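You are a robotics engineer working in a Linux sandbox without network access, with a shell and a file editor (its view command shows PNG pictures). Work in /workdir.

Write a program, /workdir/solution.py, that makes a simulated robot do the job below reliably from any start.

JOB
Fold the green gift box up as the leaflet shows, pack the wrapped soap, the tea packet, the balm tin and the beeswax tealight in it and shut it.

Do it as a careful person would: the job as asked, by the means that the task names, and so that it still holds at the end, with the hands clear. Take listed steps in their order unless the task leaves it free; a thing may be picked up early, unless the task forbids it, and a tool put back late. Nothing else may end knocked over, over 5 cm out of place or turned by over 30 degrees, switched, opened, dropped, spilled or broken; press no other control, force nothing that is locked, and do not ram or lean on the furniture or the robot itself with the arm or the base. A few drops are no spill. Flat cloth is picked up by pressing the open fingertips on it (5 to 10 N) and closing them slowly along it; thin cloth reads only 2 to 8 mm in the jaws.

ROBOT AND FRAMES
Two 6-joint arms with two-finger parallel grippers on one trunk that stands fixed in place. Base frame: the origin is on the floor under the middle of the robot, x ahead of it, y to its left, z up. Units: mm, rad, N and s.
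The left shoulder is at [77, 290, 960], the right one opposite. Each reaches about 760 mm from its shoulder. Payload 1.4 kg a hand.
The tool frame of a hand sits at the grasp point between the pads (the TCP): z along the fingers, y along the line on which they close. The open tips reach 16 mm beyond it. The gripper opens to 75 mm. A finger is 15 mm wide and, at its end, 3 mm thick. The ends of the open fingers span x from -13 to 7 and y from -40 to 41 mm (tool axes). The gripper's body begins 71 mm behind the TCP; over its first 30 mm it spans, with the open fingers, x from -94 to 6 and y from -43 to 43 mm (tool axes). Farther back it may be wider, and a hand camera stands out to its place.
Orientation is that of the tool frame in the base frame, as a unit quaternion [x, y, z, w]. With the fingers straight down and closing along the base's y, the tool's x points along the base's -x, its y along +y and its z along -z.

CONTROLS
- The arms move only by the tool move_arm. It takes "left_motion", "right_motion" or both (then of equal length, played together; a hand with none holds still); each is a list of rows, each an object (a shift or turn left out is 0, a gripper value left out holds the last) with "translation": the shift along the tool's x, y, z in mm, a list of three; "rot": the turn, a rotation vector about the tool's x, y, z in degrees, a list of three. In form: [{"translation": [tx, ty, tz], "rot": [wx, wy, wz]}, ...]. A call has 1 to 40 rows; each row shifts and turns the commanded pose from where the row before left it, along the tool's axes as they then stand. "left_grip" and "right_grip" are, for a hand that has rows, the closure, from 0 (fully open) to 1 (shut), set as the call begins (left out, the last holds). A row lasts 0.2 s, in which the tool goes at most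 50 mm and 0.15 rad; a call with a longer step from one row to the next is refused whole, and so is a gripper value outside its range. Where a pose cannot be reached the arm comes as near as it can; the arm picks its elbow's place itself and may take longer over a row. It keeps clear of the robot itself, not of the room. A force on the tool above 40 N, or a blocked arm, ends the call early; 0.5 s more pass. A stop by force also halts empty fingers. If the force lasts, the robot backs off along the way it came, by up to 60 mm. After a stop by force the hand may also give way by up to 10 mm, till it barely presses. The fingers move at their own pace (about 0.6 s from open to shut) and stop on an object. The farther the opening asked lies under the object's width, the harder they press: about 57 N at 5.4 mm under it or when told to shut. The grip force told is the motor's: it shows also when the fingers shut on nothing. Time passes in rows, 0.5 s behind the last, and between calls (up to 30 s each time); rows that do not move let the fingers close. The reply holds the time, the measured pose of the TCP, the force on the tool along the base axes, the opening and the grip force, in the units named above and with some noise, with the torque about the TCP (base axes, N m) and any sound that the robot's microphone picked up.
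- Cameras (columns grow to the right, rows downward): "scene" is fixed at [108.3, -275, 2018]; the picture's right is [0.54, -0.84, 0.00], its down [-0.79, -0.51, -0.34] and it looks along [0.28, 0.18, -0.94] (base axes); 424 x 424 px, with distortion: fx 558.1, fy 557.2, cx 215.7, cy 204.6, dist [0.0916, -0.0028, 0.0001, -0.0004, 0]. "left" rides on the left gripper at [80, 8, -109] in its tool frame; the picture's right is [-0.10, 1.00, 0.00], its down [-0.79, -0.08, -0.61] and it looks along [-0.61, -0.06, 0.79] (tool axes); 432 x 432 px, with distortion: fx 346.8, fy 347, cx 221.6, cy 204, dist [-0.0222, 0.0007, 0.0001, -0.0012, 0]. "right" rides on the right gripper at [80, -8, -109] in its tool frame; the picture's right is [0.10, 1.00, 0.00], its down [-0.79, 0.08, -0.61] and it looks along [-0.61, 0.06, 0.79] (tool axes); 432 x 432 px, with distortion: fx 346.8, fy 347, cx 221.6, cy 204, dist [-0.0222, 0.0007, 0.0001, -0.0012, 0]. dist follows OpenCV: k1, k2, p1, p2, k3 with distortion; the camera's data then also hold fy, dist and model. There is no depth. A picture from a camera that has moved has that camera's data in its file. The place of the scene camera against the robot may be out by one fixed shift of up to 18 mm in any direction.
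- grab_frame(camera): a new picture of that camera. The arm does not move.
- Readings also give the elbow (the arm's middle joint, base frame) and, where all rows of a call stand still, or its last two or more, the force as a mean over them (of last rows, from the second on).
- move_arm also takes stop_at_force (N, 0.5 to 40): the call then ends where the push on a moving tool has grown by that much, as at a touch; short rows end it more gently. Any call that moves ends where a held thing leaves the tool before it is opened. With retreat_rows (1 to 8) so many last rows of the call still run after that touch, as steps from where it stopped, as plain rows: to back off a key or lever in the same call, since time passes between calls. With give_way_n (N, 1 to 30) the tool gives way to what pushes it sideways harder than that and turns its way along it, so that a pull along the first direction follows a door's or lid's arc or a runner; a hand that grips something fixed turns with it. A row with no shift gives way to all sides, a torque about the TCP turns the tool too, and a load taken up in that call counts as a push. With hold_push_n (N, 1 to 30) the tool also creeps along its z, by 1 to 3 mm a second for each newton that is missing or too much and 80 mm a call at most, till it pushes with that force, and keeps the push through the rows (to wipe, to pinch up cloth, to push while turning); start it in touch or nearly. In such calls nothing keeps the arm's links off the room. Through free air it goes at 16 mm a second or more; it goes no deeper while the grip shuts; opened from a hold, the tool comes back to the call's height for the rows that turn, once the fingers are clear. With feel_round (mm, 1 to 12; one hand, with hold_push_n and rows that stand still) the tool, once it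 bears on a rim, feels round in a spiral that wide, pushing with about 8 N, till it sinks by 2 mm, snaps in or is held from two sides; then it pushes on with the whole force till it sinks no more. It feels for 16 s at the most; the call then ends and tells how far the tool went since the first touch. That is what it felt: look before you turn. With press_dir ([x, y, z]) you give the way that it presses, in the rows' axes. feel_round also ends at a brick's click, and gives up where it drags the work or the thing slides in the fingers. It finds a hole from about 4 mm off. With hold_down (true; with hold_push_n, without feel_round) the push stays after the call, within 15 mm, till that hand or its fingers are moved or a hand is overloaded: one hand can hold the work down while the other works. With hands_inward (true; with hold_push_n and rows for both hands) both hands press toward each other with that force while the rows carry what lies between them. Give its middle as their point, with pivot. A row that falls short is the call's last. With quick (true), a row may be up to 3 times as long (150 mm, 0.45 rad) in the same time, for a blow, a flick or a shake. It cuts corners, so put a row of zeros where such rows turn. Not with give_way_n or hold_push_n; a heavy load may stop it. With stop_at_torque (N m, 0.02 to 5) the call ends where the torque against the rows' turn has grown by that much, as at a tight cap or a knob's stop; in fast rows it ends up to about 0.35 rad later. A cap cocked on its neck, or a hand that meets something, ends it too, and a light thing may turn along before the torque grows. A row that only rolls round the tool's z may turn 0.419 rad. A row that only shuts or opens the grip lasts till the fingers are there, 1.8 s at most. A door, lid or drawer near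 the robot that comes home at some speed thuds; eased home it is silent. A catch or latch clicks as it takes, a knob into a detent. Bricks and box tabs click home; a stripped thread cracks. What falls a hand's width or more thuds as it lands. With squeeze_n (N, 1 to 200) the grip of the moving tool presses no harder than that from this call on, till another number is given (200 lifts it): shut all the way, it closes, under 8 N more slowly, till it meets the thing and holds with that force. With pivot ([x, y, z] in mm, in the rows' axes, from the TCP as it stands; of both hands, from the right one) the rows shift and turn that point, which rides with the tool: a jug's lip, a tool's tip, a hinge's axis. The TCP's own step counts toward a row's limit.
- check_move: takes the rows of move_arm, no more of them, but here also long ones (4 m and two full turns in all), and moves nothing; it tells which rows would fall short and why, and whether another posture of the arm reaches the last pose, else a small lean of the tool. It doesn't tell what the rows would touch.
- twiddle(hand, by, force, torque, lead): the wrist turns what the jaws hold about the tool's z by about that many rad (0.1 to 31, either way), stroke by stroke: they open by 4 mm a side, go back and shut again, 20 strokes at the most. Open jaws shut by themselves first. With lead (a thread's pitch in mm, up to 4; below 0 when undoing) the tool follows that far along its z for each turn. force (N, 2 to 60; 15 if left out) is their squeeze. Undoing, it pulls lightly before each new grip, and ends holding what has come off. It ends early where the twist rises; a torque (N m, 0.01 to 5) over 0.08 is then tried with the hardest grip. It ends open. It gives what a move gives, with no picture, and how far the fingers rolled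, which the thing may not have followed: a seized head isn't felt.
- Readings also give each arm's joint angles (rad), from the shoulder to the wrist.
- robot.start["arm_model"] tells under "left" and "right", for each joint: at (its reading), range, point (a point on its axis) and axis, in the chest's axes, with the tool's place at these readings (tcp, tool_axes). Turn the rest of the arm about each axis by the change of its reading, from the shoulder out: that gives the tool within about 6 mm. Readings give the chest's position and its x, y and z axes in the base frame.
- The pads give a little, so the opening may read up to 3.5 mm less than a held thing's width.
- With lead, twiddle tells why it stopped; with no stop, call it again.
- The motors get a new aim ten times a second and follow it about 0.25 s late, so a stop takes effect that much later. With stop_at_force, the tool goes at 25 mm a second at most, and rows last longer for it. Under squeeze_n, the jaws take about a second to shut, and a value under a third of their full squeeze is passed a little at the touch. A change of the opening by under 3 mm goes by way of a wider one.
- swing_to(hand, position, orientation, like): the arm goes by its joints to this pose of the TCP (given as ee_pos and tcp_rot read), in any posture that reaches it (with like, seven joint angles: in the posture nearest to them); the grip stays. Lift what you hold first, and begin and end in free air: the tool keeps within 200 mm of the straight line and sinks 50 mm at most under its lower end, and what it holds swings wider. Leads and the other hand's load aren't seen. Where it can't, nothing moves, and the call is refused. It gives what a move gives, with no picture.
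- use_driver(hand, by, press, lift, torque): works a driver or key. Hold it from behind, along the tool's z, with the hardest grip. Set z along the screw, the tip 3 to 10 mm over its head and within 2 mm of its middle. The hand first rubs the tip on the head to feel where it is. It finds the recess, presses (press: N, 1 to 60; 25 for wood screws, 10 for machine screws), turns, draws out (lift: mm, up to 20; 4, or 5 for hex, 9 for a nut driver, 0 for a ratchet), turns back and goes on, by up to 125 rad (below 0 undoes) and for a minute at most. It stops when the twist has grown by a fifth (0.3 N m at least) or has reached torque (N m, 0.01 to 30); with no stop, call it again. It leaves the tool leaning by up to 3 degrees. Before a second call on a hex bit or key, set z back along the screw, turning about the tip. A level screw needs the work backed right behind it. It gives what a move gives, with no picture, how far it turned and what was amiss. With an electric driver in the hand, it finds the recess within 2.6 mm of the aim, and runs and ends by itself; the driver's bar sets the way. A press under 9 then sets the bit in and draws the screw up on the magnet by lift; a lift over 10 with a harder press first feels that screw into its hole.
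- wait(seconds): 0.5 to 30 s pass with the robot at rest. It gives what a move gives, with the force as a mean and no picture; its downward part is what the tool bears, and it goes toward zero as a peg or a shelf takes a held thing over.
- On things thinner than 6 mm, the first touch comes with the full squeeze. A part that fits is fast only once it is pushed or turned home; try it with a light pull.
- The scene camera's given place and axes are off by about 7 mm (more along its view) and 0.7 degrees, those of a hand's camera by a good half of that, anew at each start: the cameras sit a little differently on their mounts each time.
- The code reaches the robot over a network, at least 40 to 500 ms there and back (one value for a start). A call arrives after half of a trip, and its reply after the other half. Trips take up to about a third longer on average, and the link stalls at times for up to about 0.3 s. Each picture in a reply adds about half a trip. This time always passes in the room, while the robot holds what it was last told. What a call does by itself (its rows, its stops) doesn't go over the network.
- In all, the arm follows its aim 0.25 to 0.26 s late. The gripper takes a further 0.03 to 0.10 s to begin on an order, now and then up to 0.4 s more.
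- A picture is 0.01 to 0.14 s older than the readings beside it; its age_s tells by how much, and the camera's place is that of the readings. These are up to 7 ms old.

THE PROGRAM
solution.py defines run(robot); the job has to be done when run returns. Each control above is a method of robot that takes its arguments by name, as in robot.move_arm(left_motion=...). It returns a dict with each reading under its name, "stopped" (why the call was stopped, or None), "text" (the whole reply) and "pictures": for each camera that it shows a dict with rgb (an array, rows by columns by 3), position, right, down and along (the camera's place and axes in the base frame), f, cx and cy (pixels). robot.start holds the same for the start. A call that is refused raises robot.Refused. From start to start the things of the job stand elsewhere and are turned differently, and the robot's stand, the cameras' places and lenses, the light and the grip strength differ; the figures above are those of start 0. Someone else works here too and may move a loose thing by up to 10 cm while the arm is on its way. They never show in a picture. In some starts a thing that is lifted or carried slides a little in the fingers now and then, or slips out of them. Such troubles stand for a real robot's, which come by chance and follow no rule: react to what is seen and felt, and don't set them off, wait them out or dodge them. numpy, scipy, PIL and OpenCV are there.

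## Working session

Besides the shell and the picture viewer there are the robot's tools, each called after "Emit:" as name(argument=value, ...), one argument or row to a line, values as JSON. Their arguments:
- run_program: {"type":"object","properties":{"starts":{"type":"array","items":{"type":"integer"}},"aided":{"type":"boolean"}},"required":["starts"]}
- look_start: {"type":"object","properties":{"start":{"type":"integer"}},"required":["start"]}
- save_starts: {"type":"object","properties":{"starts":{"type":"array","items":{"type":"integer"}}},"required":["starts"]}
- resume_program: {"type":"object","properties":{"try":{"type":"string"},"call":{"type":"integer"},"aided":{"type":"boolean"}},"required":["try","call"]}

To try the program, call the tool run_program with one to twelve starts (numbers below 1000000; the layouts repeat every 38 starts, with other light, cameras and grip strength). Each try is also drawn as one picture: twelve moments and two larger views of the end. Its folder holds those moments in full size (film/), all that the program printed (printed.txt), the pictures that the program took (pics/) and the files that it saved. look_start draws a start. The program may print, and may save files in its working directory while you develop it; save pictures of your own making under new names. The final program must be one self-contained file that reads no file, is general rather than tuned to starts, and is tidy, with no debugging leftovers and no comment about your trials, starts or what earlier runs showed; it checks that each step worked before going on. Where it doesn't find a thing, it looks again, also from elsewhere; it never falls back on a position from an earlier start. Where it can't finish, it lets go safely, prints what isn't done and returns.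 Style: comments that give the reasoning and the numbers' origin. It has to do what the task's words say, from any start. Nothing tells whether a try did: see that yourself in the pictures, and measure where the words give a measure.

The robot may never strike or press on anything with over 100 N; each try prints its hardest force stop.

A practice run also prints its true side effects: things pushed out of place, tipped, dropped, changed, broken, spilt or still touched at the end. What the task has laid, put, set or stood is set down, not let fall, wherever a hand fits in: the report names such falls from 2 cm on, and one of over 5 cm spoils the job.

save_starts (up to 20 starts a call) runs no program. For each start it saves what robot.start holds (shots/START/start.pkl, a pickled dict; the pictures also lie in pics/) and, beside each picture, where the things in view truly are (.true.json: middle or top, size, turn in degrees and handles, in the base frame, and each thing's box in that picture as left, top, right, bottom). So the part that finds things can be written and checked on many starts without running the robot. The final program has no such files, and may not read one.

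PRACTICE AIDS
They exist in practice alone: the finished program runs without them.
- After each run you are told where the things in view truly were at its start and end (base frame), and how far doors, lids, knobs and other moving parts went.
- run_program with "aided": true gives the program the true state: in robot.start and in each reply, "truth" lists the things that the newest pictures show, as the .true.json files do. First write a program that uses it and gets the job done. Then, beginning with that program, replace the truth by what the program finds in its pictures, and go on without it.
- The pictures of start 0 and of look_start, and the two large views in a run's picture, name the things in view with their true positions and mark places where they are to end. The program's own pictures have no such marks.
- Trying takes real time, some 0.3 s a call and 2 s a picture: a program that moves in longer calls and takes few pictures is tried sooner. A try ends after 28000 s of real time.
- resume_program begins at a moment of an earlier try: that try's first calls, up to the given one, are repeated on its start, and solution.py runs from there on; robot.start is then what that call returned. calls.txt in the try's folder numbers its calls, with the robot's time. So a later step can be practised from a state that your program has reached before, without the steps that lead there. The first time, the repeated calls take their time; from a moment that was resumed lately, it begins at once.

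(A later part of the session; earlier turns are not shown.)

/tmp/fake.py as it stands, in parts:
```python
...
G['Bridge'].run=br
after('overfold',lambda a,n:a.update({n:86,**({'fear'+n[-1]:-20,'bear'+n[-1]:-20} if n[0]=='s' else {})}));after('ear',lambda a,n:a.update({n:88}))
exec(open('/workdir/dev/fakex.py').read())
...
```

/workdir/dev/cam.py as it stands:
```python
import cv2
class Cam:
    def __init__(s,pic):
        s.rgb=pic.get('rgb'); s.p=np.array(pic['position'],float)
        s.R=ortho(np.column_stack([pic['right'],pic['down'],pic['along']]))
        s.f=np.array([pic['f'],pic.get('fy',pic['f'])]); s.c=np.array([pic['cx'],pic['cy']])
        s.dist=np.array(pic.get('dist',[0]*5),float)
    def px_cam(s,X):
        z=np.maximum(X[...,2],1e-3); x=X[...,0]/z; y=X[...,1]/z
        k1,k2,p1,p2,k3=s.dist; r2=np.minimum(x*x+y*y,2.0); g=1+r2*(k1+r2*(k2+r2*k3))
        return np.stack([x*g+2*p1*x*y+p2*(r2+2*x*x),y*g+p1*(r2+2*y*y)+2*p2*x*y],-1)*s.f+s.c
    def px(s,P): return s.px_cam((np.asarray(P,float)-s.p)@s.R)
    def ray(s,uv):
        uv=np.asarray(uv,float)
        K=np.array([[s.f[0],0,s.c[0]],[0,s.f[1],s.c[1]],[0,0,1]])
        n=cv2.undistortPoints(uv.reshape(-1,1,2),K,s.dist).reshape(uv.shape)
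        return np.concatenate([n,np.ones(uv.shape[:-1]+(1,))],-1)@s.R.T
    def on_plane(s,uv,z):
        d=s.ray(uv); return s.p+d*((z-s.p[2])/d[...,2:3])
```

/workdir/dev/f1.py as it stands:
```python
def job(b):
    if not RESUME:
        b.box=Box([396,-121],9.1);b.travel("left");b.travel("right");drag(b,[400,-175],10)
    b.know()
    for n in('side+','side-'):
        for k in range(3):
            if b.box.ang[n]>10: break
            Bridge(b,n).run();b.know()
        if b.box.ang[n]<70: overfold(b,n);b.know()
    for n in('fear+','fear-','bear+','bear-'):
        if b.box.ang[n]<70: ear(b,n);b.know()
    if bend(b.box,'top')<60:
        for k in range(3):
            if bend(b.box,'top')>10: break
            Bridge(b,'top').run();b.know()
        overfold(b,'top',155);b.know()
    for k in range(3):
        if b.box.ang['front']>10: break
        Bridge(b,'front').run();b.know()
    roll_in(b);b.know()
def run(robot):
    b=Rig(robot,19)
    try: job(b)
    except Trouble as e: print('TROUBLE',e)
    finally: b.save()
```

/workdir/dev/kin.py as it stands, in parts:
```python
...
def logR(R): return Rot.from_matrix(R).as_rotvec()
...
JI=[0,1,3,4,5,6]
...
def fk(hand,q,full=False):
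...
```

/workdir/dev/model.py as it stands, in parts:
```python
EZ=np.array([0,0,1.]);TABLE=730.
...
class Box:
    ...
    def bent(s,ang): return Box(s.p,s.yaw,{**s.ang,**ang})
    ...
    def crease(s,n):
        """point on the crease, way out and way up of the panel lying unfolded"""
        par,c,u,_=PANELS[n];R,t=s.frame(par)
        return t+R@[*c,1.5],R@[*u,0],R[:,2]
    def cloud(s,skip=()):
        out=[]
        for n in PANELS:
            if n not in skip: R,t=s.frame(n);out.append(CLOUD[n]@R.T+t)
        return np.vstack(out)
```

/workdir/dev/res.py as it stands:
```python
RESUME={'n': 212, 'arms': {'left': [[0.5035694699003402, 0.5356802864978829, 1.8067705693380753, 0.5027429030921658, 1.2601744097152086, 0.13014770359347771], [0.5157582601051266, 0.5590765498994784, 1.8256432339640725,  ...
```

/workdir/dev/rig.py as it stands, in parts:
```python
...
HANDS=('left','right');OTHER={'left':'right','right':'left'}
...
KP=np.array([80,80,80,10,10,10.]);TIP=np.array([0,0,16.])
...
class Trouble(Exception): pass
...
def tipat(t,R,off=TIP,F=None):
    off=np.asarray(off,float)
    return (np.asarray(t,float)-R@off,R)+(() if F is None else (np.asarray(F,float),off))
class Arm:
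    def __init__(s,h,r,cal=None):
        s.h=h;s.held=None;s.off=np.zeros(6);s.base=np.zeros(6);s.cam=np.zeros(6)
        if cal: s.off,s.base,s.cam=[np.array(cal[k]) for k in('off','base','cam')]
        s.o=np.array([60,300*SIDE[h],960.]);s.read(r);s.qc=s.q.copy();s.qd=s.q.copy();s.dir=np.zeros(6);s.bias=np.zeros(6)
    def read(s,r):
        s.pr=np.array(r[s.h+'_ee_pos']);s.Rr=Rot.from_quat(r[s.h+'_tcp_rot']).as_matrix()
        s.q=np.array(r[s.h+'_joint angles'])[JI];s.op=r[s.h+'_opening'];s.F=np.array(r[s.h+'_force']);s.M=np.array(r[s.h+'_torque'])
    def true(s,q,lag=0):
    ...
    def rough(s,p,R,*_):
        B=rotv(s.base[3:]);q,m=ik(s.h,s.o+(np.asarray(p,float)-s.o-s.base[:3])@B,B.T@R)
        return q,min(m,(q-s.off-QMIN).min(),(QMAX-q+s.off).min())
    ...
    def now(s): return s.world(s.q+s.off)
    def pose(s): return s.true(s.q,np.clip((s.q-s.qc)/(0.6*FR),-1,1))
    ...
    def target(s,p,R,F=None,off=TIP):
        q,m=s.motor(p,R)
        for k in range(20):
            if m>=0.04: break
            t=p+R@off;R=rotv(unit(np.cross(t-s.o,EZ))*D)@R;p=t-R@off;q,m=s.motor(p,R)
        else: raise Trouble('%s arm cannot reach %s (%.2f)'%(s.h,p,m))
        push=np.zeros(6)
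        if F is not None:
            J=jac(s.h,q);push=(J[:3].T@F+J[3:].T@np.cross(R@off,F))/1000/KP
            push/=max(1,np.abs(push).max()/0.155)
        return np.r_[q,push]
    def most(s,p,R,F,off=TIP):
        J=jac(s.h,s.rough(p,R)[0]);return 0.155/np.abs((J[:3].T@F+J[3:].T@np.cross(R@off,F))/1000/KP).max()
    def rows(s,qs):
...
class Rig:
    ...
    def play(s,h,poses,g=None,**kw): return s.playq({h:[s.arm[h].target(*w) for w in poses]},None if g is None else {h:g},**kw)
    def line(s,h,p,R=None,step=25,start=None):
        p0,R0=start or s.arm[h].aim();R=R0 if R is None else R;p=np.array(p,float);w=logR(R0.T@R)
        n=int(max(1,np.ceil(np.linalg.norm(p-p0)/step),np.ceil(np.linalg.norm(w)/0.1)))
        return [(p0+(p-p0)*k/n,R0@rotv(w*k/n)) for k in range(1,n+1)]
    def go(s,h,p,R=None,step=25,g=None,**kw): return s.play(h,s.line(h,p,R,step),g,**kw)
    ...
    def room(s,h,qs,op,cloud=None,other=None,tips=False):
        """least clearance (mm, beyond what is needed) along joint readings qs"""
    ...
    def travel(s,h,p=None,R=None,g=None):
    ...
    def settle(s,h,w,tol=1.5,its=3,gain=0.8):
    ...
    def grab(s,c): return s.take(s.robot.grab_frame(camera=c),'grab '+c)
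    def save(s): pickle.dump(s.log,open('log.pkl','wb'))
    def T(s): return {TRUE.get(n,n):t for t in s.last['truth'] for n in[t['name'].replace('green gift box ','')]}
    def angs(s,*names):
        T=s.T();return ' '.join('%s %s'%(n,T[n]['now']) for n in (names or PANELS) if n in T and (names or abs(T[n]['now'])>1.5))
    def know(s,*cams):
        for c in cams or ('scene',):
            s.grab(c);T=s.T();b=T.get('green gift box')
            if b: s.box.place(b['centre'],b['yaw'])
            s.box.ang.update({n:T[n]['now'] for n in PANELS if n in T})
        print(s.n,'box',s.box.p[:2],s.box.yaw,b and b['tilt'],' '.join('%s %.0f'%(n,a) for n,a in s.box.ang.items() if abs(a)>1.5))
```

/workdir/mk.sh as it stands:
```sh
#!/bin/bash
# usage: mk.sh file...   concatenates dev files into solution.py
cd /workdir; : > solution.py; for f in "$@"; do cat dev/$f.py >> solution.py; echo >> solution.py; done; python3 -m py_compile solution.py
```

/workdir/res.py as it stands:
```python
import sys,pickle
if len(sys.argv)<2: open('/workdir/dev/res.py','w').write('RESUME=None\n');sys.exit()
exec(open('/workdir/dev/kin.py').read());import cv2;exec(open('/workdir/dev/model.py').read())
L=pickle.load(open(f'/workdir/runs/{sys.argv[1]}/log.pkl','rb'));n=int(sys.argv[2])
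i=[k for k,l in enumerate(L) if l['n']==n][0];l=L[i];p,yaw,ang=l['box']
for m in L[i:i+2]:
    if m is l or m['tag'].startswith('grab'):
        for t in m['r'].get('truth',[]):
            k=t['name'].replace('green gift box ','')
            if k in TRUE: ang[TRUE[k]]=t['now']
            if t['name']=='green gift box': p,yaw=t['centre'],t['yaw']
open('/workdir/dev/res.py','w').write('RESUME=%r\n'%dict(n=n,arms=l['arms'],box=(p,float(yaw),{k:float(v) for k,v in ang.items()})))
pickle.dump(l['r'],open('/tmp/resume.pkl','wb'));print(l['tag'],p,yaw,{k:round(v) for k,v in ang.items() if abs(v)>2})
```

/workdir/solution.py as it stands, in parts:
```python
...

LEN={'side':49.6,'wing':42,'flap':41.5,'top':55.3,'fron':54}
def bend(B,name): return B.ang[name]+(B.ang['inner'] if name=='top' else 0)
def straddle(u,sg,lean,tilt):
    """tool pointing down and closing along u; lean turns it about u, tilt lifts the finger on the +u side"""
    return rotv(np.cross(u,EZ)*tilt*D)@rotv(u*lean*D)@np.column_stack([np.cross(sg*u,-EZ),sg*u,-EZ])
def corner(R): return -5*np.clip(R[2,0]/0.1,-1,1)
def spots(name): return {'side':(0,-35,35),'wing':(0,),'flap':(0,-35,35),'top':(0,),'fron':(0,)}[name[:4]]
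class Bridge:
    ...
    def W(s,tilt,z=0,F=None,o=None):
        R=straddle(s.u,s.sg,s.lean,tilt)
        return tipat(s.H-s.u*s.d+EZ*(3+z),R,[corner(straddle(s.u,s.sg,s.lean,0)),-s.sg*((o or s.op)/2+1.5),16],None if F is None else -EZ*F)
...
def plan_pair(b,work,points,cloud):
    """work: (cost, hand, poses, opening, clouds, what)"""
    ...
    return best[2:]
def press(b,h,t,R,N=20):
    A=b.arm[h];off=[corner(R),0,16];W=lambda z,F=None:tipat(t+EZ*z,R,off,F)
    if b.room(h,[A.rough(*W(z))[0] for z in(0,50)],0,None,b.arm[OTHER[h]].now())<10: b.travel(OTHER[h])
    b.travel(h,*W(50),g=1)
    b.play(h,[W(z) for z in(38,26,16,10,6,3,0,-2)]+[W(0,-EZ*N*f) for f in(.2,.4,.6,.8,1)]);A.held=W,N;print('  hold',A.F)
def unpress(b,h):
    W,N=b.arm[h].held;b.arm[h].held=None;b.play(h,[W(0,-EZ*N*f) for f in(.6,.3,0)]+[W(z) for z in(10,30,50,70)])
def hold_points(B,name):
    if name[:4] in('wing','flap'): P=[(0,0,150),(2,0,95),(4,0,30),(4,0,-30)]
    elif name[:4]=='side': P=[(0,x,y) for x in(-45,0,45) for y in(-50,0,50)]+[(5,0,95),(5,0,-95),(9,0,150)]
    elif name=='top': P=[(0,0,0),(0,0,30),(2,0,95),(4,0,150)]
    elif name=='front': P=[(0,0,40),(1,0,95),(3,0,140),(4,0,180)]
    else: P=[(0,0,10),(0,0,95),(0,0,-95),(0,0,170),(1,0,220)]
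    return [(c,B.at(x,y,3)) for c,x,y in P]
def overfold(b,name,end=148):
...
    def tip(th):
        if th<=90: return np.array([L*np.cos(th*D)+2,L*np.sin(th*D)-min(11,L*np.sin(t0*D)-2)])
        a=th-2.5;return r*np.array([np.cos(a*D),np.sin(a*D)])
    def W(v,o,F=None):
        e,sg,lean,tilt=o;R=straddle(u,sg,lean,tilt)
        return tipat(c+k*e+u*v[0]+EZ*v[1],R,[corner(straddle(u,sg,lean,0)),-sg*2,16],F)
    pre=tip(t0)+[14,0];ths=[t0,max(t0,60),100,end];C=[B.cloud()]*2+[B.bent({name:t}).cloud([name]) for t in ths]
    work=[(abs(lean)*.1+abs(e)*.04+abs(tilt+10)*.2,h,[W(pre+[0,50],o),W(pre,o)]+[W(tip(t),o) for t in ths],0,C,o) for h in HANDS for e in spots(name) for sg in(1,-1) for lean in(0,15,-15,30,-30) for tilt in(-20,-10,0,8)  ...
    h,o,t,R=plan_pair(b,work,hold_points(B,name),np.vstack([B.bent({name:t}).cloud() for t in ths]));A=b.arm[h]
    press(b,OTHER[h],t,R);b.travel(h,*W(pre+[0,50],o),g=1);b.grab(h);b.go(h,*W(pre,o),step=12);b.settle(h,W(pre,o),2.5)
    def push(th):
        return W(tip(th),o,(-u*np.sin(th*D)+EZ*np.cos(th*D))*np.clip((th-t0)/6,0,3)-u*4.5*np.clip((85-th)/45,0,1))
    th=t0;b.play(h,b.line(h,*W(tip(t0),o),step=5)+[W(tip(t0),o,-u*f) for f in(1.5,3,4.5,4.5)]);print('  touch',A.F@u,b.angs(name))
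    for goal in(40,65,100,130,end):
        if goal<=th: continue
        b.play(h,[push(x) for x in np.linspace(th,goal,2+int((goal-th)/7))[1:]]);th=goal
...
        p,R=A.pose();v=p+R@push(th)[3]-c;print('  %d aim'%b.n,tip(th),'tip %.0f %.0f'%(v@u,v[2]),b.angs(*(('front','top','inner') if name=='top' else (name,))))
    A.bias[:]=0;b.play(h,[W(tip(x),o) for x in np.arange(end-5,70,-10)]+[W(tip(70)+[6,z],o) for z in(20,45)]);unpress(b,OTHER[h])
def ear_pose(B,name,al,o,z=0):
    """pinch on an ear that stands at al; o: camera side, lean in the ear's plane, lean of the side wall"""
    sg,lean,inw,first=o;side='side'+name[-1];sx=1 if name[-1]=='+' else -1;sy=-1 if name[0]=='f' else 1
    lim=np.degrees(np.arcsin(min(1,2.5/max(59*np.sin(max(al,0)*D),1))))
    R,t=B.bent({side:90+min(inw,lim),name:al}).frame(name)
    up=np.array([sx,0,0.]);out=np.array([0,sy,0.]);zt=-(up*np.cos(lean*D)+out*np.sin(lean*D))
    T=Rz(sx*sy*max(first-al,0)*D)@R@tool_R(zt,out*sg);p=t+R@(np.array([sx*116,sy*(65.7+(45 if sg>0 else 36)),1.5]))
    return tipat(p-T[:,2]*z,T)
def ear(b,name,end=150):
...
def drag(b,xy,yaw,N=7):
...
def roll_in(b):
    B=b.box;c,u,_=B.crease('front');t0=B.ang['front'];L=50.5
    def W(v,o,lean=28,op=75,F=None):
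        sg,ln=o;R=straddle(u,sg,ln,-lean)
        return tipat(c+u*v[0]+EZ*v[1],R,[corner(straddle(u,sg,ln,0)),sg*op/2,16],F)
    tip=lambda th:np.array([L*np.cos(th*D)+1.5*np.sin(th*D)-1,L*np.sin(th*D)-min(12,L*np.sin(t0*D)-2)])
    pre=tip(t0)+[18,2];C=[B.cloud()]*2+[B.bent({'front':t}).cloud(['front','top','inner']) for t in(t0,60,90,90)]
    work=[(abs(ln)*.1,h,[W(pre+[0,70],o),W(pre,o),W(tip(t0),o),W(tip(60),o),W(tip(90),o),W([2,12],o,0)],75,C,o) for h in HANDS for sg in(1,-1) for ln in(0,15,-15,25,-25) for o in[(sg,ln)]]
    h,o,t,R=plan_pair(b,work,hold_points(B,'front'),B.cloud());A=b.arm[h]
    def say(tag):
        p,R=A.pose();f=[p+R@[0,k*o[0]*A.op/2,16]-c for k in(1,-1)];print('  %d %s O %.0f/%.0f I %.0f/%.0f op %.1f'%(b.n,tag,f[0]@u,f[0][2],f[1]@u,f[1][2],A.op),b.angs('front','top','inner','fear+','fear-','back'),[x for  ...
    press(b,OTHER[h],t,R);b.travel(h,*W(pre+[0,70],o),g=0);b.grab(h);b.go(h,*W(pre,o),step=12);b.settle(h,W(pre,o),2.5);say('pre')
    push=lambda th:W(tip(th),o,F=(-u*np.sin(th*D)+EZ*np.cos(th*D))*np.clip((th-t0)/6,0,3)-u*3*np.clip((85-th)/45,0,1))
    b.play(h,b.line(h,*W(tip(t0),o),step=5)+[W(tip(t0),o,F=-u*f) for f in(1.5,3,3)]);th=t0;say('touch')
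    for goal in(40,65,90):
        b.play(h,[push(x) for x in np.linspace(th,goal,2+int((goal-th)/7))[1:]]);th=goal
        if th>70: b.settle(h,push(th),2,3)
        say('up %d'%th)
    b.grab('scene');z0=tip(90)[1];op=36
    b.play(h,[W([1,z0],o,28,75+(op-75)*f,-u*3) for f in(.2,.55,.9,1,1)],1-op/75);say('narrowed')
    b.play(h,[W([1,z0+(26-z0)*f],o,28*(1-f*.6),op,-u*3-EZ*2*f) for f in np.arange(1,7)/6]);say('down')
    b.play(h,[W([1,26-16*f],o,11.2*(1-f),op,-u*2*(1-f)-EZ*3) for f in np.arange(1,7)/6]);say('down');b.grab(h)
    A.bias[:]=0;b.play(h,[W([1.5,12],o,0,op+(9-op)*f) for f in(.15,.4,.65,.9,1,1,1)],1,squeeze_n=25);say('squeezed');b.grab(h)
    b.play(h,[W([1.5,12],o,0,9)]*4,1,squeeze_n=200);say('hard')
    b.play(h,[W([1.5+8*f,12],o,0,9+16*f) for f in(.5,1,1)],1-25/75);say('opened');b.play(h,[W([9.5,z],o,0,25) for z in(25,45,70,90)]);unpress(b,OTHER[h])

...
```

View /tmp/a.png

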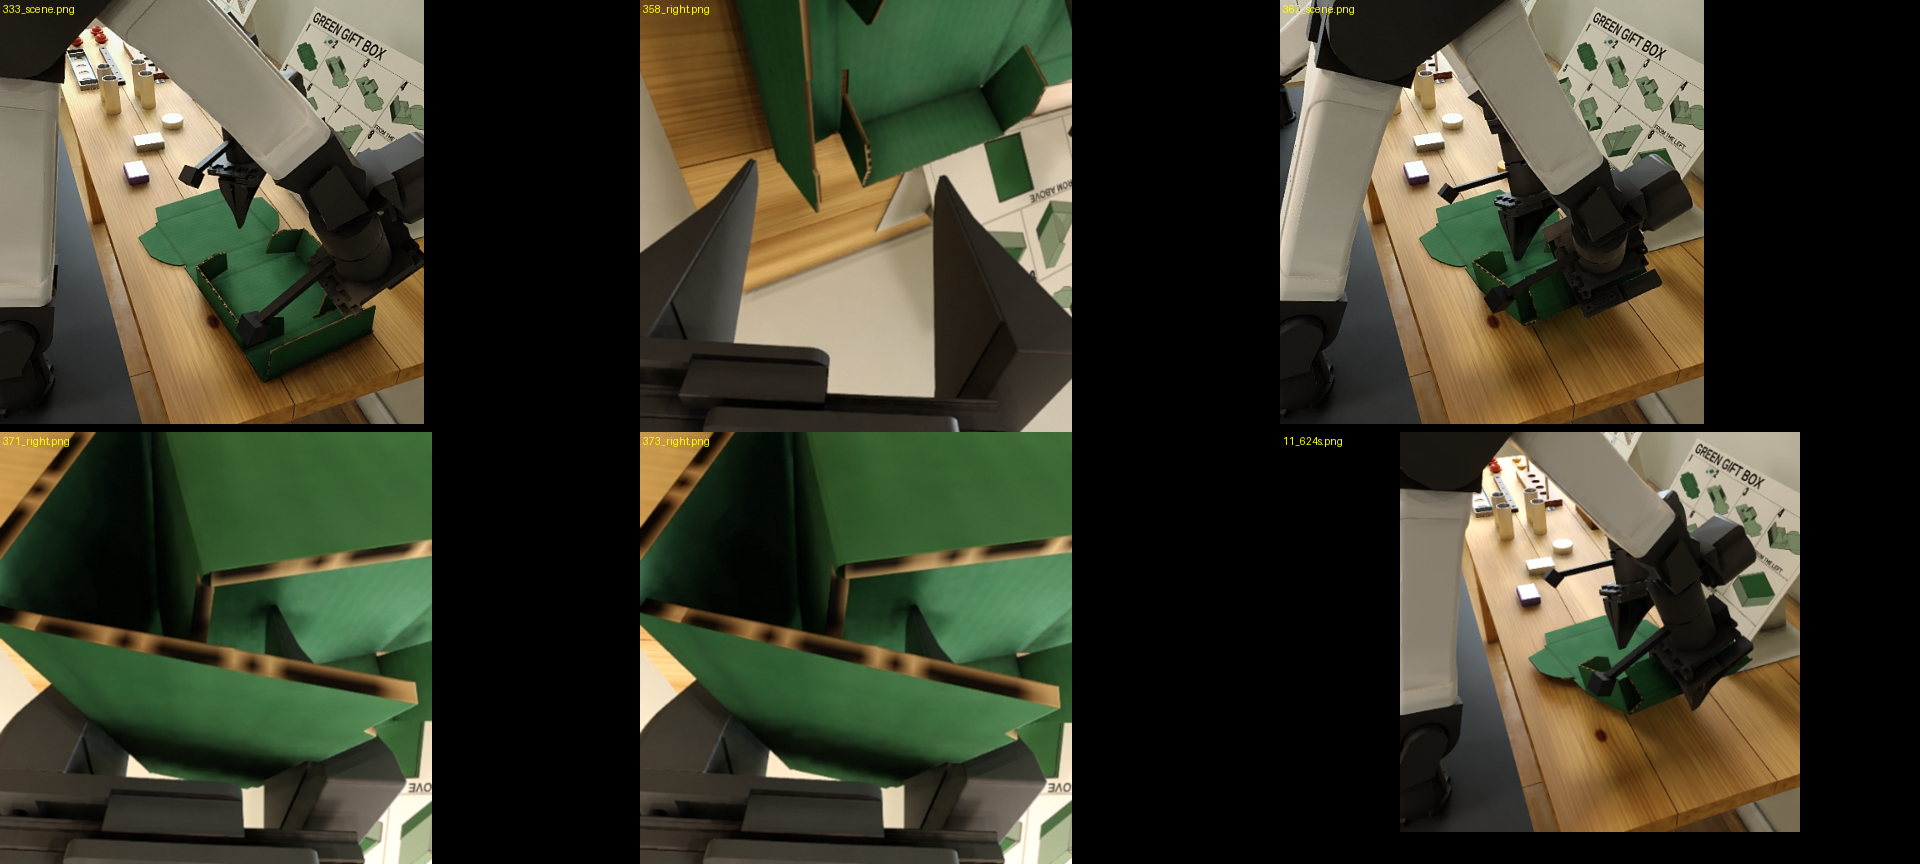

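```bash
cd /workdir; python3 - <<'E'
s=open('dev/skills.py').read()
s=s.replace("elif name=='top': P=[(0,0,0),(0,0,30),(2,0,95),(4,0,150)]\n    elif name=='front': P=[(0,0,40),(1,0,95),(3,0,140),(4,0,180)]","elif name in('top','front'): P=[(0,0,-10),(0,0,5),(3,0,20),(1,35,5),(1,-35,5)]\n    elif name=='roll': P=[(0,0,40),(2,0,55),(8,0,95)]")
s=s.replace("hold_points(B,'front'),B.cloud())","hold_points(B,'roll'),B.cloud())")
s=s.replace("ths=[t0,max(t0,60),100,end]","ths=[t0,max(t0,60),min(100,end),end]")
s=s.replace("B.bent({name:t}).cloud([name]) for t in ths]\n    work=[(abs(lean)","B.bent({name:t}).cloud([name,'top','inner'] if name in('top','front') else [name]) for t in ths]\n    work=[(abs(lean)")
s=s.replace("if goal<=th: continue","if goal<=th or goal>end: continue")
s=s.replace("if name=='top' else (name,))))","if name in('top','front') else (name,))))")
s=s.replace("'top':55.3,'fron':54}","'top':55.3,'fron':50.5}")
s=s.replace("lean=28,op=75","lean=33,op=75").replace("o,28,75+","o,33,75+").replace("28*(1-f*.6)","33*(1-f*.6)").replace("11.2*(1-f)","13.2*(1-f)")
s=s.replace("W([2,12],o,0)],75,C,o)","W([2,12],o,0)],50,C,o)")
s=s.replace("for goal in(40,65,90):\n        b.play","for goal in(65,90):\n        b.play")
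s=s.replace("""np.clip((th-t0)/6,0,3)-u*3*np.clip((85-th)/45,0,1))""","""np.clip((th-t0)/9,0,5)-u*2*np.clip((85-th)/45,0,1))""")
s=s.replace("for f in(1.5,3,3)]);th=t0","for f in(1,2,2)]);th=t0")
s=s.replace("75+(op-75)*f,-u*3) for f","75+(op-75)*f,-u*5) for f").replace("op,-u*3-EZ*2*f)","op,-u*5-EZ*3*f)").replace("op,-u*2*(1-f)-EZ*3)","op,-u*5*(1-f)-EZ*3)")
s=s.replace("say('narrowed')\n","say('narrowed')\n    if A.op>op+4: raise Trouble('caught')\n")
open('dev/skills.py','w').write(s)
s=open('dev/f1.py').read()
s=s.replace("    roll_in(b)","    if b.box.ang['front']<35: overfold(b,'front',90);b.know()\n    roll_in(b)")
open('dev/f1.py','w').write(s)
E
python3 res.py 030_start19 307; ./mk.sh kin cam cal0 res model rig skills f1; sed -i "s/a.update({n:86,/a.update({n:47 if n=='front' else 86,/" /tmp/fake.py; python3 /tmp/fake.py 19 | grep -v "^  "
```

```text
move [399.0, -173.0, 731.0] 8.0 {'front': 11, 'top': 89, 'side+': 74, 'fear+': 85, 'bear+': 85, 'side-': 85, 'fear-': 84, 'bear-': 77}
pair right [16.9 12.7 13.1] (0, -1, 30, -20) [ 0. 20.  3.] pitch 25
pair right [10.6 20.1 18. ] (-1, 25) [ 0. 95.  3.] pitch 25
calls 26 cpu 3
```

```bash
cd /workdir; sed -i "s/P=\[(0,0,40),(2,0,55),(8,0,95)\]/P=[(0,0,40),(2,0,50),(4,0,60)]/" dev/skills.py; ./mk.sh kin cam cal0 res model rig skills f1; python3 /tmp/fake.py 19 | grep -v "^  "
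```

```text
pair right [16.9 12.7 13.1] (0, -1, 30, -20) [ 0. 20.  3.] pitch 25
pair right [10.6 11.5  7.1] (-1, 25) [-0. 60.  3.] pitch 38
calls 26 cpu 3
```

Emit:
resume_program(
  try="030_start19",
  call=307,
  aided=true,
)

```text
start 19: the program ran to its end; ended at 868 s after 169 calls; force stops 0; side effects: none; picture: runs/031_start19/film.png
truly, at the start (base frame, mm): green gift box middle [396.0, -121.0, 731.0], turned 9.0 degrees; wrapped soap middle [287.0, 224.0, 739.0], turned -91.0 degrees; green gift box inside top [395.0, -120.0, 733.0], turned 9.0 degrees; tea packet middle [340.0, 333.0, 739.0], turned -2.0 degrees; balm tin middle [415.0, 407.0, 739.0], turned -110.0 degrees; beeswax tealight middle [462.0, 180.0, 738.0], turned -125.0 degrees; green gift box left back ear middle [272.0, -47.0, 731.0], turned to 0.0 degrees (shut 90.0, open 0.0); green gift box left lid wing middle [268.0, 46.0, 731.0], turned to 0.0 degrees (shut 90.0, open 0.0); green gift box lid flap middle [354.0, 142.0, 731.0], turned to 0.0 degrees (shut 90.0, open 0.0); green gift box back wall middle [381.0, -29.0, 731.0], turned to -0.0 degrees (shut 90.0, open 0.0); green gift box lid middle [367.0, 59.0, 731.0], turned to -0.0 degrees (shut 90.0, open 0.0); green gift box left side middle [286.0, -139.0, 731.0], turned to 0.0 degrees (shut 90.0, open 0.0); green gift box right lid wing middle [466.0, 77.0, 731.0], turned to 0.0 degrees (shut 90.0, open 0.0); green gift box left front ear middle [301.0, -232.0, 731.0], turned to -0.0 degrees (shut 90.0, open 0.0); green gift box right back ear middle [491.0, -12.0, 731.0], turned to 0.0 degrees (shut 90.0, open 0.0); mould tube middle [302.0, 520.0, 772.0], turned -90.0 degrees
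truly, at the end (base frame, mm): green gift box middle [465.0, -116.0, 731.0], turned 24.0 degrees; wrapped soap middle [287.0, 224.0, 739.0], turned -91.0 degrees; green gift box inside top [465.0, -115.0, 733.0], turned 24.0 degrees; tea packet middle [340.0, 333.0, 739.0], turned -2.0 degrees; balm tin middle [415.0, 407.0, 739.0], turned -110.0 degrees; green gift box left front ear middle [440.0, -212.0, 759.0], turned to 67.3 degrees (shut 90.0, open 0.0); green gift box left back ear middle [378.0, -76.0, 759.0], turned to 76.4 degrees (shut 90.0, open 0.0); green gift box back wall middle [427.0, -31.0, 732.0], turned to 0.0 degrees (shut 90.0, open 0.0); green gift box right back ear middle [498.0, -27.0, 762.0], turned to 84.6 degrees (shut 90.0, open 0.0); green gift box front wall middle [504.0, -202.0, 733.0], turned to 2.5 degrees (shut 90.0, open 0.0); green gift box left side middle [384.0, -153.0, 756.0], turned to 83.3 degrees (shut 90.0, open 0.0); green gift box wall top middle [515.0, -227.0, 735.0], turned to 12.7 degrees (shut 90.0, open 0.0); green gift box right front ear middle [552.0, -152.0, 763.0], turned to 84.2 degrees (shut 90.0, open 0.0); green gift box inner wall middle [526.0, -251.0, 742.0], turned to -0.2 degrees (shut 90.0, open 0.0); green gift box lid middle [391.0, 50.0, 732.0], turned to -0.0 degrees (shut 90.0, open 0.0); green gift box right side middle [550.0, -78.0, 755.0], turned to 75.4 degrees (shut 90.0, open 0.0)
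truly, parts that move: green gift box left back ear turns from 90 (shut) to 0 (open) degrees: 0 at the start, 0 to 77.4 on the way, 76.4 at the end; green gift box left lid wing turns from 90 (shut) to 0 (open) degrees: 0 at the start, 0 to 0.2 on the way, 0.2 at the end; green gift box lid flap turns from 90 (shut) to 0 (open) degrees: 0 at the start, 0 to 0.2 on the way, 0.1 at the end; green gift box back wall turns from 90 (shut) to 0 (open) degrees: -0 at the start, -0.4 to 0.2 on the way, 0 at the end; green gift box lid turns from 90 (shut) to 0 (open) degrees: -0 at the start, -0 to 0.1 on the way, -0 at the end; green gift box left side turns from 90 (shut) to 0 (open) degrees: 0 at the start, 0 to 86.7 on the way, 83.3 at the end; green gift box right lid wing turns from 90 (shut) to 0 (open) degrees: 0 at the start, 0 to 0.2 on the way, 0.2 at the end; green gift box left front ear turns from 90 (shut) to 0 (open) degrees: -0 at the start, -0 to 101.8 on the way, 67.3 at the end
ear- 76
bridge front right margin 16 -1 15
  423 down in -18/3 out 56/2 tilt -0.3 op 74.2 M 1.80 front -0.0 top 0.6 inner 1.3
  424 rock in -19/1 out 55/2 tilt 0.3 op 74.2 M 0.78 front -0.1 top 0.6 inner 1.3
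  425 rock in -20/2 out 54/3 tilt 0.3 op 74.2 M 0.64 front -0.1 top 0.6 inner 1.3
  426 rock in -21/1 out 53/2 tilt 0.4 op 74.2 M 0.39 front -0.0 top 0.6 inner 1.3
  428 squeezed in -15/2 out 34/3 tilt 0.6 op 49.4 M 0.31 front -0.0 top 12.7 inner 1.3
  429 tilted in -15/-2 out 7/4 tilt 16.2 op 22.7 M -0.31 front 2.4 top 12.7 inner 1.2
432 box [ 452. -117.] 15.0 0 front 2 top 13 side+ 75 fear+ 84 bear+ 85 side- 86 fear- 84 bear- 76
pair right [12.9 10.2 11. ] (0, -1, 0, -10) [-0. 20.  3.] pitch 38
435 STOPPED stopped in row 13 (left hand): the arm was blocked (hand on something outside); the commanded pose is now the measured one
  hold [ 2.3 -0.8  3.1]
  touch 5.932397428838286 front -0.1
  443 aim [40.7 32.3] tip -3 15 front 2.5 top 12.6 inner -0.5
  444 aim [23.3 45.7] tip -14 21 front 2.5 top 12.6 inner -0.5
  447 aim [ 2.  50.4] tip 2 51 front 2.5 top 12.6 inner -0.5
450 box [ 452. -117.] 15.0 0 front 2 top 13 side+ 75 fear+ 84 bear+ 85 side- 86 fear- 84 bear- 76
pair right [10.4 10.5  7.1] (-1, 25) [ 0. 60.  3.] pitch 38
452 STOPPED stopped in row 13 (left hand): the arm was blocked (hand on something outside); the commanded pose is now the measured one
  hold [-0.4  0.8  1.7]
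  458 pre O 65/4 I 1/42 op 74.4 front -0.0 top 0.7 inner -0.2 fear+ 84.2 fear- 83.7 back -0.0 []
  459 touch O 60/5 I -6/40 op 74.6 front -0.1 top 3.4 inner -0.2 fear+ 84.2 fear- 83.7 back 0.0 []
  460 up 65 O -9/23 I -71/64 op 74.6 front 2.5 top 12.6 inner -0.2 fear+ 84.2 fear- 88.6 back 0.0 []
  464 up 90 O 2/53 I -61/94 op 74.6 front 2.5 top 12.6 inner -0.2 fear+ 84.2 fear- 84.7 back 0.0 []
  466 narrowed O 3/52 I -27/71 op 35.6 front 2.5 top 12.6 inner -0.2 fear+ 84.2 fear- 84.7 back 0.0 []
  467 down O -6/24 I -40/33 op 35.6 front 2.5 top 12.6 inner -0.2 fear+ 84.2 fear- 81.6 back 0.0 []
  468 down O 19/6 I -17/4 op 35.6 front 2.5 top 12.6 inner -0.2 fear+ 84.2 fear- 55.0 back 0.0 []
  470 squeezed O -8/3 I -8/3 op 0.0 front 2.5 top 12.7 inner -0.2 fear+ 84.2 fear- 67.3 back 0.0 []
  472 hard O -8/3 I -8/3 op 0.0 front 2.5 top 12.7 inner -0.2 fear+ 84.2 fear- 67.3 back 0.0 []
  473 opened O 8/3 I -17/2 op 25.2 front 2.5 top 12.7 inner -0.2 fear+ 84.2 fear- 63.5 back 0.0 []
476 box [ 465. -116.] 24.0 0 front 2 top 13 side+ 75 fear+ 84 bear+ 85 side- 83 fear- 67 bear- 76
```

```bash
cd /workdir; grep -v "^  4\|^  3[5-9]" runs/031_start19/printed.txt | head -40 | cut -c1-170; wc -l runs/03[01]_start19/calls.txt; sed -n '210,216p;303,310p' runs/030_start19/calls.txt; head -3 runs/031_start19/calls.txt;  sed -n '205,216p' runs/031_start19/calls.txt
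```

```text
308 box [ 400. -174.] 7.0 0 side+ 76 fear+ 85 bear+ 85 side- 86 fear- 84 bear- 77
bridge top right margin 4 -1 25
  315 down in -15/2 out 59/-1 tilt -2.4 op 74.7 M -0.14 front -0.1 top 0.5 inner 0.4
  317 squeezed in -16/1 out 55/-2 tilt -2.5 op 70.9 M -0.16 front -0.1 top 0.8 inner 0.3
  318 tilted in -15/1 out 51/19 tilt 15.3 op 68.6 M -0.29 front -0.0 top 13.8 inner 13.2
  322 squeezed in -16/1 out 54/-2 tilt -3.1 op 69.9 M -0.13 front -0.0 top 1.3 inner 0.3
  323 tilted in -15/-2 out 50/19 tilt 17.4 op 67.9 M -0.28 front 0.0 top 16.1 inner 14.9
326 box [ 401. -174.] 7.0 0 side+ 76 fear+ 85 bear+ 85 side- 86 fear- 84 bear- 77
bridge top right margin 4 -1 25
  333 down in -16/2 out 59/-1 tilt -2.6 op 74.9 M -0.12 front -0.0 top 1.4 inner -1.3
  335 squeezed in -16/2 out 55/0 tilt -1.9 op 71.0 M -0.07 front -0.1 top 1.9 inner -0.6
  336 tilted in -14/2 out 51/21 tilt 15.7 op 67.6 M -0.22 front -0.0 top 14.7 inner 12.3
  340 squeezed in -14/2 out 55/-2 tilt -2.7 op 68.7 M -0.22 front -0.1 top 2.3 inner -0.6
  341 tilted in -14/0 out 48/20 tilt 17.7 op 65.0 M -0.27 front -0.0 top 16.3 inner 13.8
344 box [ 401. -174.] 7.0 0 top 2 side+ 76 fear+ 85 bear+ 85 side- 86 fear- 84 bear- 77
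bridge top right margin 4 -1 25
  349 down in -16/2 out 59/-1 tilt -2.5 op 75.1 M -0.01 front -0.1 top 1.9 inner -1.3
360 box [ 401. -174.] 7.0 0 top 3 side+ 76 fear+ 85 bear+ 85 side- 86 fear- 84 bear- 77
pair right [17.3 13.6 13.8] (0, -1, 30, -20) [-0. 20.  3.] pitch 25
363 STOPPED stopped in row 13 (left hand): the arm was blocked (hand on something outside); the commanded pose is now the measured one
  hold [ 1.4 -1.   3.9]
  touch 8.304218102906004 top 2.6
385 box [ 400. -123.] 5.0 0 front 5 top 40 side+ 76 fear+ 84 bear+ 85 side- 86 fear- 84 bear- 76
bridge front right margin 10 -1 15
401 box [ 423. -120.] 9.0 0 front 2 top 13 side+ 76 fear+ 84 bear+ 85 side- 86 fear- 84 bear- 76
bridge front right margin 16 -1 15
416 box [ 444. -116.] 13.0 0 front 2 top 13 side+ 75 fear+ 84 bear+ 85 side- 86 fear- 84 bear- 76
bridge front right margin 16 -1 15
432 box [ 452. -117.] 15.0 0 front 2 top 13 side+ 75 fear+ 84 bear+ 85 side- 86 fear- 84 bear- 76
pair right [12.9 10.2 11. ] (0, -1, 0, -10) [-0. 20.  3.] pitch 38
435 STOPPED stopped in row 13 (left hand): the arm was blocked (hand on something outside); the commanded pose is now the measured one
  hold [ 2.3 -0.8  3.1]
  touch 5.932397428838286 front -0.1
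450 box [ 452. -117.] 15.0 0 front 2 top 13 side+ 75 fear+ 84 bear+ 85 side- 86 fear- 84 bear- 76
pair right [10.4 10.5  7.1] (-1, 25) [ 0. 60.  3.] pitch 38
452 STOPPED stopped in row 13 (left hand): the arm was blocked (hand on something outside); the commanded pose is now the measured one
  hold [-0.4  0.8  1.7]
476 box [ 465. -116.] 24.0 0 front 2 top 13 side+ 75 fear+ 84 bear+ 85 side- 83 fear- 67 bear- 76
  332 runs/030_start19/calls.txt
  476 runs/031_start19/calls.txt
  808 total
210 423.1 s move_arm
211 425.3 s move_arm
212 427.4 s move_arm
213 427.6 s grab_frame
214 430.3 s move_arm
215 430.6 s grab_frame
216 432.4 s move_arm
303 575.5 s move_arm
304 576.9 s move_arm
305 579.4 s move_arm
306 580.8 s move_arm
307 582.9 s move_arm
308 583.2 s grab_frame
309 588.5 s move_arm
310 591.9 s move_arm
1 1.7 s move_arm
2 4.7 s move_arm
3 8.6 s move_arm
205 413.4 s move_arm
206 414.5 s move_arm
207 416.9 s move_arm
208 419.9 s move_arm
209 420.2 s grab_frame
210 423.1 s move_arm
211 425.3 s move_arm
212 427.4 s move_arm
213 427.6 s grab_frame
214 430.3 s move_arm
215 430.6 s grab_frame
216 432.4 s move_arm
```

```bash
cd /workdir; cat > /tmp/blk2.py <<'E'
exec(open('/workdir/dev/off.py').read())
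for f in sorted(glob.glob('runs/*/log.pkl'))[-5:]:
    L=pickle.load(open(f,'rb'));prev={}
    for i,l in enumerate(L):
        r=l['r']
        if 'left_ee_pos' not in r or 'qc' not in l: continue
        for h in('left',):
            qc=l['qc'][h];q=np.array(r[h+'_joint angles'])[JI];p,R=fk(h,q);pc,Rc=fk(h,qc);e=np.linalg.norm(p-pc)
            st=r['stopped'] or ''
            if h in prev:
                e0,pc0,p0=prev[h]
                if e>60 and e0<30: print(f[5:8],l['n'],'%.0f'%e,pc-p,'toolz %.0f'%((pc-p)@R[:,2]),'rot %.2f'%np.linalg.norm(logR(R.T@Rc)),np.round(qc-q,2),r[h+'_force'],st[:20])
            prev[h]=(e,pc,p)
    for l in L:
        if l['r'].get('stopped') and f[5:8]=='031': print(l['r']['text'][:900]);break
E
python3 /tmp/blk2.py
```

```text
027 49 80 [-43.5   49.   -45.66] toolz 1 rot 0.26 [ 0.01  0.04  0.04  0.18 -0.04  0.02] [-0.3, 1.5, 2.9] stopped in row 12 (l
028 51 105 [-55.33  55.98 -69.2 ] toolz 40 rot 0.30 [ 0.    0.11  0.07  0.1  -0.13  0.02] [1.2, -2.1, 17.3] 
028 108 98 [-37.33  57.92 -69.51] toolz 42 rot 0.28 [ 0.    0.11  0.04  0.11  0.13 -0.02] [3.8, -0.8, 15.7] 
028 150 72 [-26.75  32.66 -58.49] toolz 54 rot 0.16 [ 0.01  0.11  0.05 -0.    0.05  0.  ] [0.8, 1.3, 16.4] 
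029 130 73 [-33.44  46.38 -45.81] toolz 41 rot 0.21 [-0.    0.09  0.05  0.05  0.1   0.  ] [0.2, -1.8, 16.5] 
029 175 65 [-36.06  38.19 -37.64] toolz 33 rot 0.19 [-0.    0.08  0.05  0.05  0.08  0.  ] [0.9, -0.7, 15.3] 
029 195 67 [-36.38  39.48 -39.43] toolz 19 rot 0.19 [-0.    0.08  0.05  0.05  0.09 -0.04] [1.5, -1.4, 16.6] 
030 269 86 [-36.26  51.33 -59.18] toolz 53 rot 0.24 [0.01 0.1  0.06 0.06 0.1  0.  ] [2.5, -1.1, 17.6] 
030 310 91 [-39.65  54.11 -60.89] toolz 36 rot 0.26 [ 0.01  0.09  0.06  0.08  0.13 -0.02] [2.0, -0.8, 16.2] 
031 363 123 [-53.36  74.43 -82.09] toolz 44 rot 0.34 [ 0.    0.11  0.09  0.13  0.07 -0.02] [1.4, -1.0, 3.9] stopped in row 13 (l
031 435 127 [-65.32  68.64 -84.17] toolz 44 rot 0.37 [0.01 0.13 0.07 0.14 0.11 0.03] [2.3, -0.8, 3.1] stopped in row 13 (l
031 452 78 [-39.77  43.81 -51.43] toolz 10 rot 0.25 [-0.01  0.06  0.02  0.16  0.05 -0.02] [-0.4, 0.8, 1.7] stopped in row 13 (l
t: 677.3
left_ee_pos: [401.7, -142.4, 742.5]
left_tcp_rot: [0.069, 0.98, -0.149, 0.108]
left_force: [1.4, -1.0, 3.9]
left_torque: [-0.04, -0.07, 0.02]
left_opening: 0.0
left_grip_force: 39.4
left_joint angles: [0.843, 1.189, 0.0, 0.951, 0.637, 1.508, 0.714]
left_elbow: [233.8, 103.1, 1057.2]
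right_ee_pos: [288.0, -326.2, 958.2]
right_tcp_rot: [-0.038, 0.999, 0.001, -0.002]
right_force: [1.3, -0.1, -0.4]
right_torque: [-0.02, -0.01, 0.02]
right_opening: 75.0
right_grip_force: 0.0
right_joint angles: [-0.086, 0.01, 0.0, 1.902, 1.232, 1.569, -0.161]
right_elbow: [83.7, -302.9, 1224.4]
left joints allow a turn about the tool's z of: [2.793, -1.222]
chest position: [0.1, 0.3, 960.0]
chest axes: [[1.0, 0.0, 0.0001], [0.0, 1.0, -0.0001], [-0.0001, 0.0001, 1.0]]
stops so far: 1
stopped in row 13 (left hand): the arm was blocked (hand on something outside); the commanded pose is now the measured 
```

```bash
cd /workdir; python3 - <<'E'
s=open('dev/rig.py').read()
s=s.replace("push/=max(1,np.abs(push).max()/0.155)","push/=max(1,strain(J,push))")
s=s.replace("return 0.155/np.abs((J[:3].T@F+J[3:].T@np.cross(R@off,F))/1000/KP).max()","return 1/strain(J,(J[:3].T@F+J[3:].T@np.cross(R@off,F))/1000/KP)")
s=s.replace("class Arm:","def strain(J,push): return max(np.abs(push[3])/0.115,np.abs(push).max()/0.15,np.linalg.norm(J[:3]@push)/85,np.linalg.norm(J[3:]@push)/0.25)\nclass Arm:")
open('dev/rig.py','w').write(s)
s=open('dev/skills.py').read()
old=s[s.index("def overfold("):s.index("def ear_pose(")]
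new='''YIELD={'side':170,'wing':150,'flap':200,'top':220,'fron':230}
def overfold(b,name,end=146):
    B=b.box;L=LEN[name[:4]];c,u,_=B.crease(name);k=np.cross(u,EZ);t0=bend(B,name);r=L-11;V=YIELD[name[:4]]/L;H=V/.7+1
    kin=('front','top','inner') if name in('top','front') else (name,)
    def tip(th,dep):
        if th<=90: return np.array([L*np.cos(th*D)+1,L*np.sin(th*D)-dep])
        return r*np.array([np.cos((th-2.5)*D),np.sin((th-2.5)*D)])
    def W(v,o,F=None):
        e,sg,lean,tilt=o;R=straddle(u,sg,lean,tilt)
        return tipat(c+k*e+u*v[0]+EZ*v[1],R,[corner(straddle(u,sg,lean,0)),-sg*2,16],F)
    dep=min(11,L*np.sin(t0*D)-1);pre=tip(t0,dep)+[14,1];ths=[t0,max(t0,60),min(100,end),end];C=[B.cloud()]*2+[B.bent({name:t}).cloud(kin) for t in ths]
    work=[(abs(lean)*.1+abs(e)*.04+abs(tilt+5)*.2,h,[W(pre+[0,50],o),W(pre,o)]+[W(tip(t,dep),o) for t in ths],0,C,o) for h in HANDS for e in spots(name) for sg in(1,-1) for lean in(0,15,-15,30,-30) for tilt in(-20,-10,-3,6) for o in[(e,sg,lean,tilt)]]
    h,o,t,R=plan_pair(b,work,hold_points(B,name),np.vstack([B.bent({name:t}).cloud() for t in ths]));A=b.arm[h]
    def where():
        p,R=A.pose();v=p+R@W(pre,o,EZ)[3]-c;return np.array([v@u,v[2]])
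    def say(tag): print('  %d'%b.n,tag,'tip',where(),b.angs(*kin),b.T().get('green gift box',{}).get('centre'))
    rad=lambda th:u*np.cos(th*D)+EZ*np.sin(th*D);tan=lambda th:rad(th+90)
    press(b,OTHER[h],t,R);b.travel(h,*W(pre+[0,50],o),g=1);b.grab(h);b.go(h,*W(pre+[0,4],o),step=12);b.settle(h,W(pre+[0,3],o),2.5)
    if t0<7:
        top=55 if name=='top' else 40
        for attempt in range(3):
            b.play(h,[W([L+10,z],o) for z in(1,-1,-3)]+[W([L+x,-1.5],o,-EZ*4-u*f) for x,f in((10,0),(7,1),(4,2),(1,2),(1,4),(1,H),(1,H))]);x=where()[0];say('edge')
            up=lambda th:W(tip(th,1.5)+[x-L-1,0],o,-rad(th)*H+tan(th)*V*min(1,th/12))
            b.play(h,[up(th) for th in np.arange(0,top+1,4.)]+[up(top)]);v=where()-[x-L-1,0];say('lift');ok=abs(np.linalg.norm(v)-L)<6
            b.play(h,[W(tip(top,1.5)+[x-L-1,0],o,tan(top)*V*f-rad(top)*H*f*f) for f in(.6,.3,0)]+[W(tip(top,1.5)+[dx,0],o) for dx in(10,22)]+b.line(h,*W([L+12,3],o),10,W(tip(top,1.5)+[22,0],o)))
            b.settle(h,W([L+12,2],o),2);say('back')
            if ok: break
        t0=13;dep=L*np.sin(t0*D)-1
    push=lambda th:W(tip(th,dep),o,tan(th)*V*min(1,(th-t0)/20)-rad(th)*4.5*np.clip((85-th)/45,0,1))
    th=t0;b.play(h,b.line(h,*W(tip(t0,dep),o),step=5)+[W(tip(t0,dep),o,-u*f) for f in(1.5,3,4.5,4.5)]);say('touch')
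    for goal in(40,65,100,130,end):
        if goal<=th or goal>end: continue
        b.play(h,[push(x) for x in np.linspace(th,goal,2+int((goal-th)/7))[1:]]);th=goal
        if th>70: b.settle(h,push(th),1.5 if th==end else 4,5 if th==end else 1)
        say('aim %s'%tip(th,dep))
    A.bias[:]=0;b.play(h,[W(tip(x,dep),o,tan(x)*V*max(0,1-(end-x)/50)) for x in np.arange(end-5,end-70,-10)]+[W(tip(end-70,dep)+[8,z],o) for z in(20,45)]);unpress(b,OTHER[h])
'''
s=s.replace(old,new)
old=s[s.index("def press("):s.index("def unpress(")]
new='''def press(b,h,t,R,N=20):
    A=b.arm[h];off=[corner(R),0,16];W=lambda z,F=None:tipat(t+EZ*z,R,off,F)
    if b.room(h,[A.rough(*W(z))[0] for z in(0,50)],0,None,b.arm[OTHER[h]].now())<10: b.travel(OTHER[h])
    b.travel(h,*W(50),g=1);N=min(N,A.most(*W(0),-EZ));b.play(h,[W(z) for z in(38,26,16,10,6,3,0,-2)])
    while not b.play(h,[W(0,-EZ*N*f) for f in(.2,.4,.6,.8,1)]): N*=.8
    A.held=W,N;print('  hold %.0f'%N,A.F)
'''
s=s.replace(old,new)
open('dev/skills.py','w').write(s)
open('dev/f1.py','w').write('''def job(b):
    if not RESUME:
        b.box=Box([396,-121],9.1);b.travel("left");b.travel("right");drag(b,[400,-175],10)
    b.know();G=b.box.ang
    def must(test,act):
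        for k in range(2):
            if test(): return
            act();b.know()
        if not test(): raise Trouble('failed')
    if G['inner']<60:
        for n in('side+','side-'): must(lambda:G[n]>68,lambda:overfold(b,n))
        for n in('fear+','fear-','bear+','bear-'): must(lambda:G[n]>68,lambda:ear(b,n))
        must(lambda:bend(b.box,'top')>70,lambda:overfold(b,'top',155))
        must(lambda:G['front']>35,lambda:overfold(b,'front',90))
        roll_in(b);b.know()
def run(robot):
    b=Rig(robot,19)
    try: job(b)
    except Trouble as e: print('TROUBLE',e)
    finally: b.save()
''')
E
python3 res.py 029_start19 212; ./mk.sh kin cam cal0 res model rig skills f1; python3 /tmp/fake.py 19 | grep -v "^  [0-9]"
```

```text
move [407.0, -168.0, 732.0] 10.0 {'side+': 75, 'fear+': 85, 'bear+': 82, 'side-': 87, 'fear-': 85, 'bear-': 79}
pair right [17.8 11.8 13. ] (0, -1, 30, -20) [-0. 20.  3.] pitch 25
  hold 12 [-1.  -0.5 -2.9]
pair right [13.5 11.6 14.7] (0, -1, 0, -20) [-0. 20.  3.] pitch 25
  hold 11 [-1.  -0.5 -2.9]
pair right [10.3  6.5 12.3] (-1, 25) [ 0. 50.  3.] pitch 48
  hold 6 [-1.  -0.5 -2.9]
calls 48 cpu 5
```

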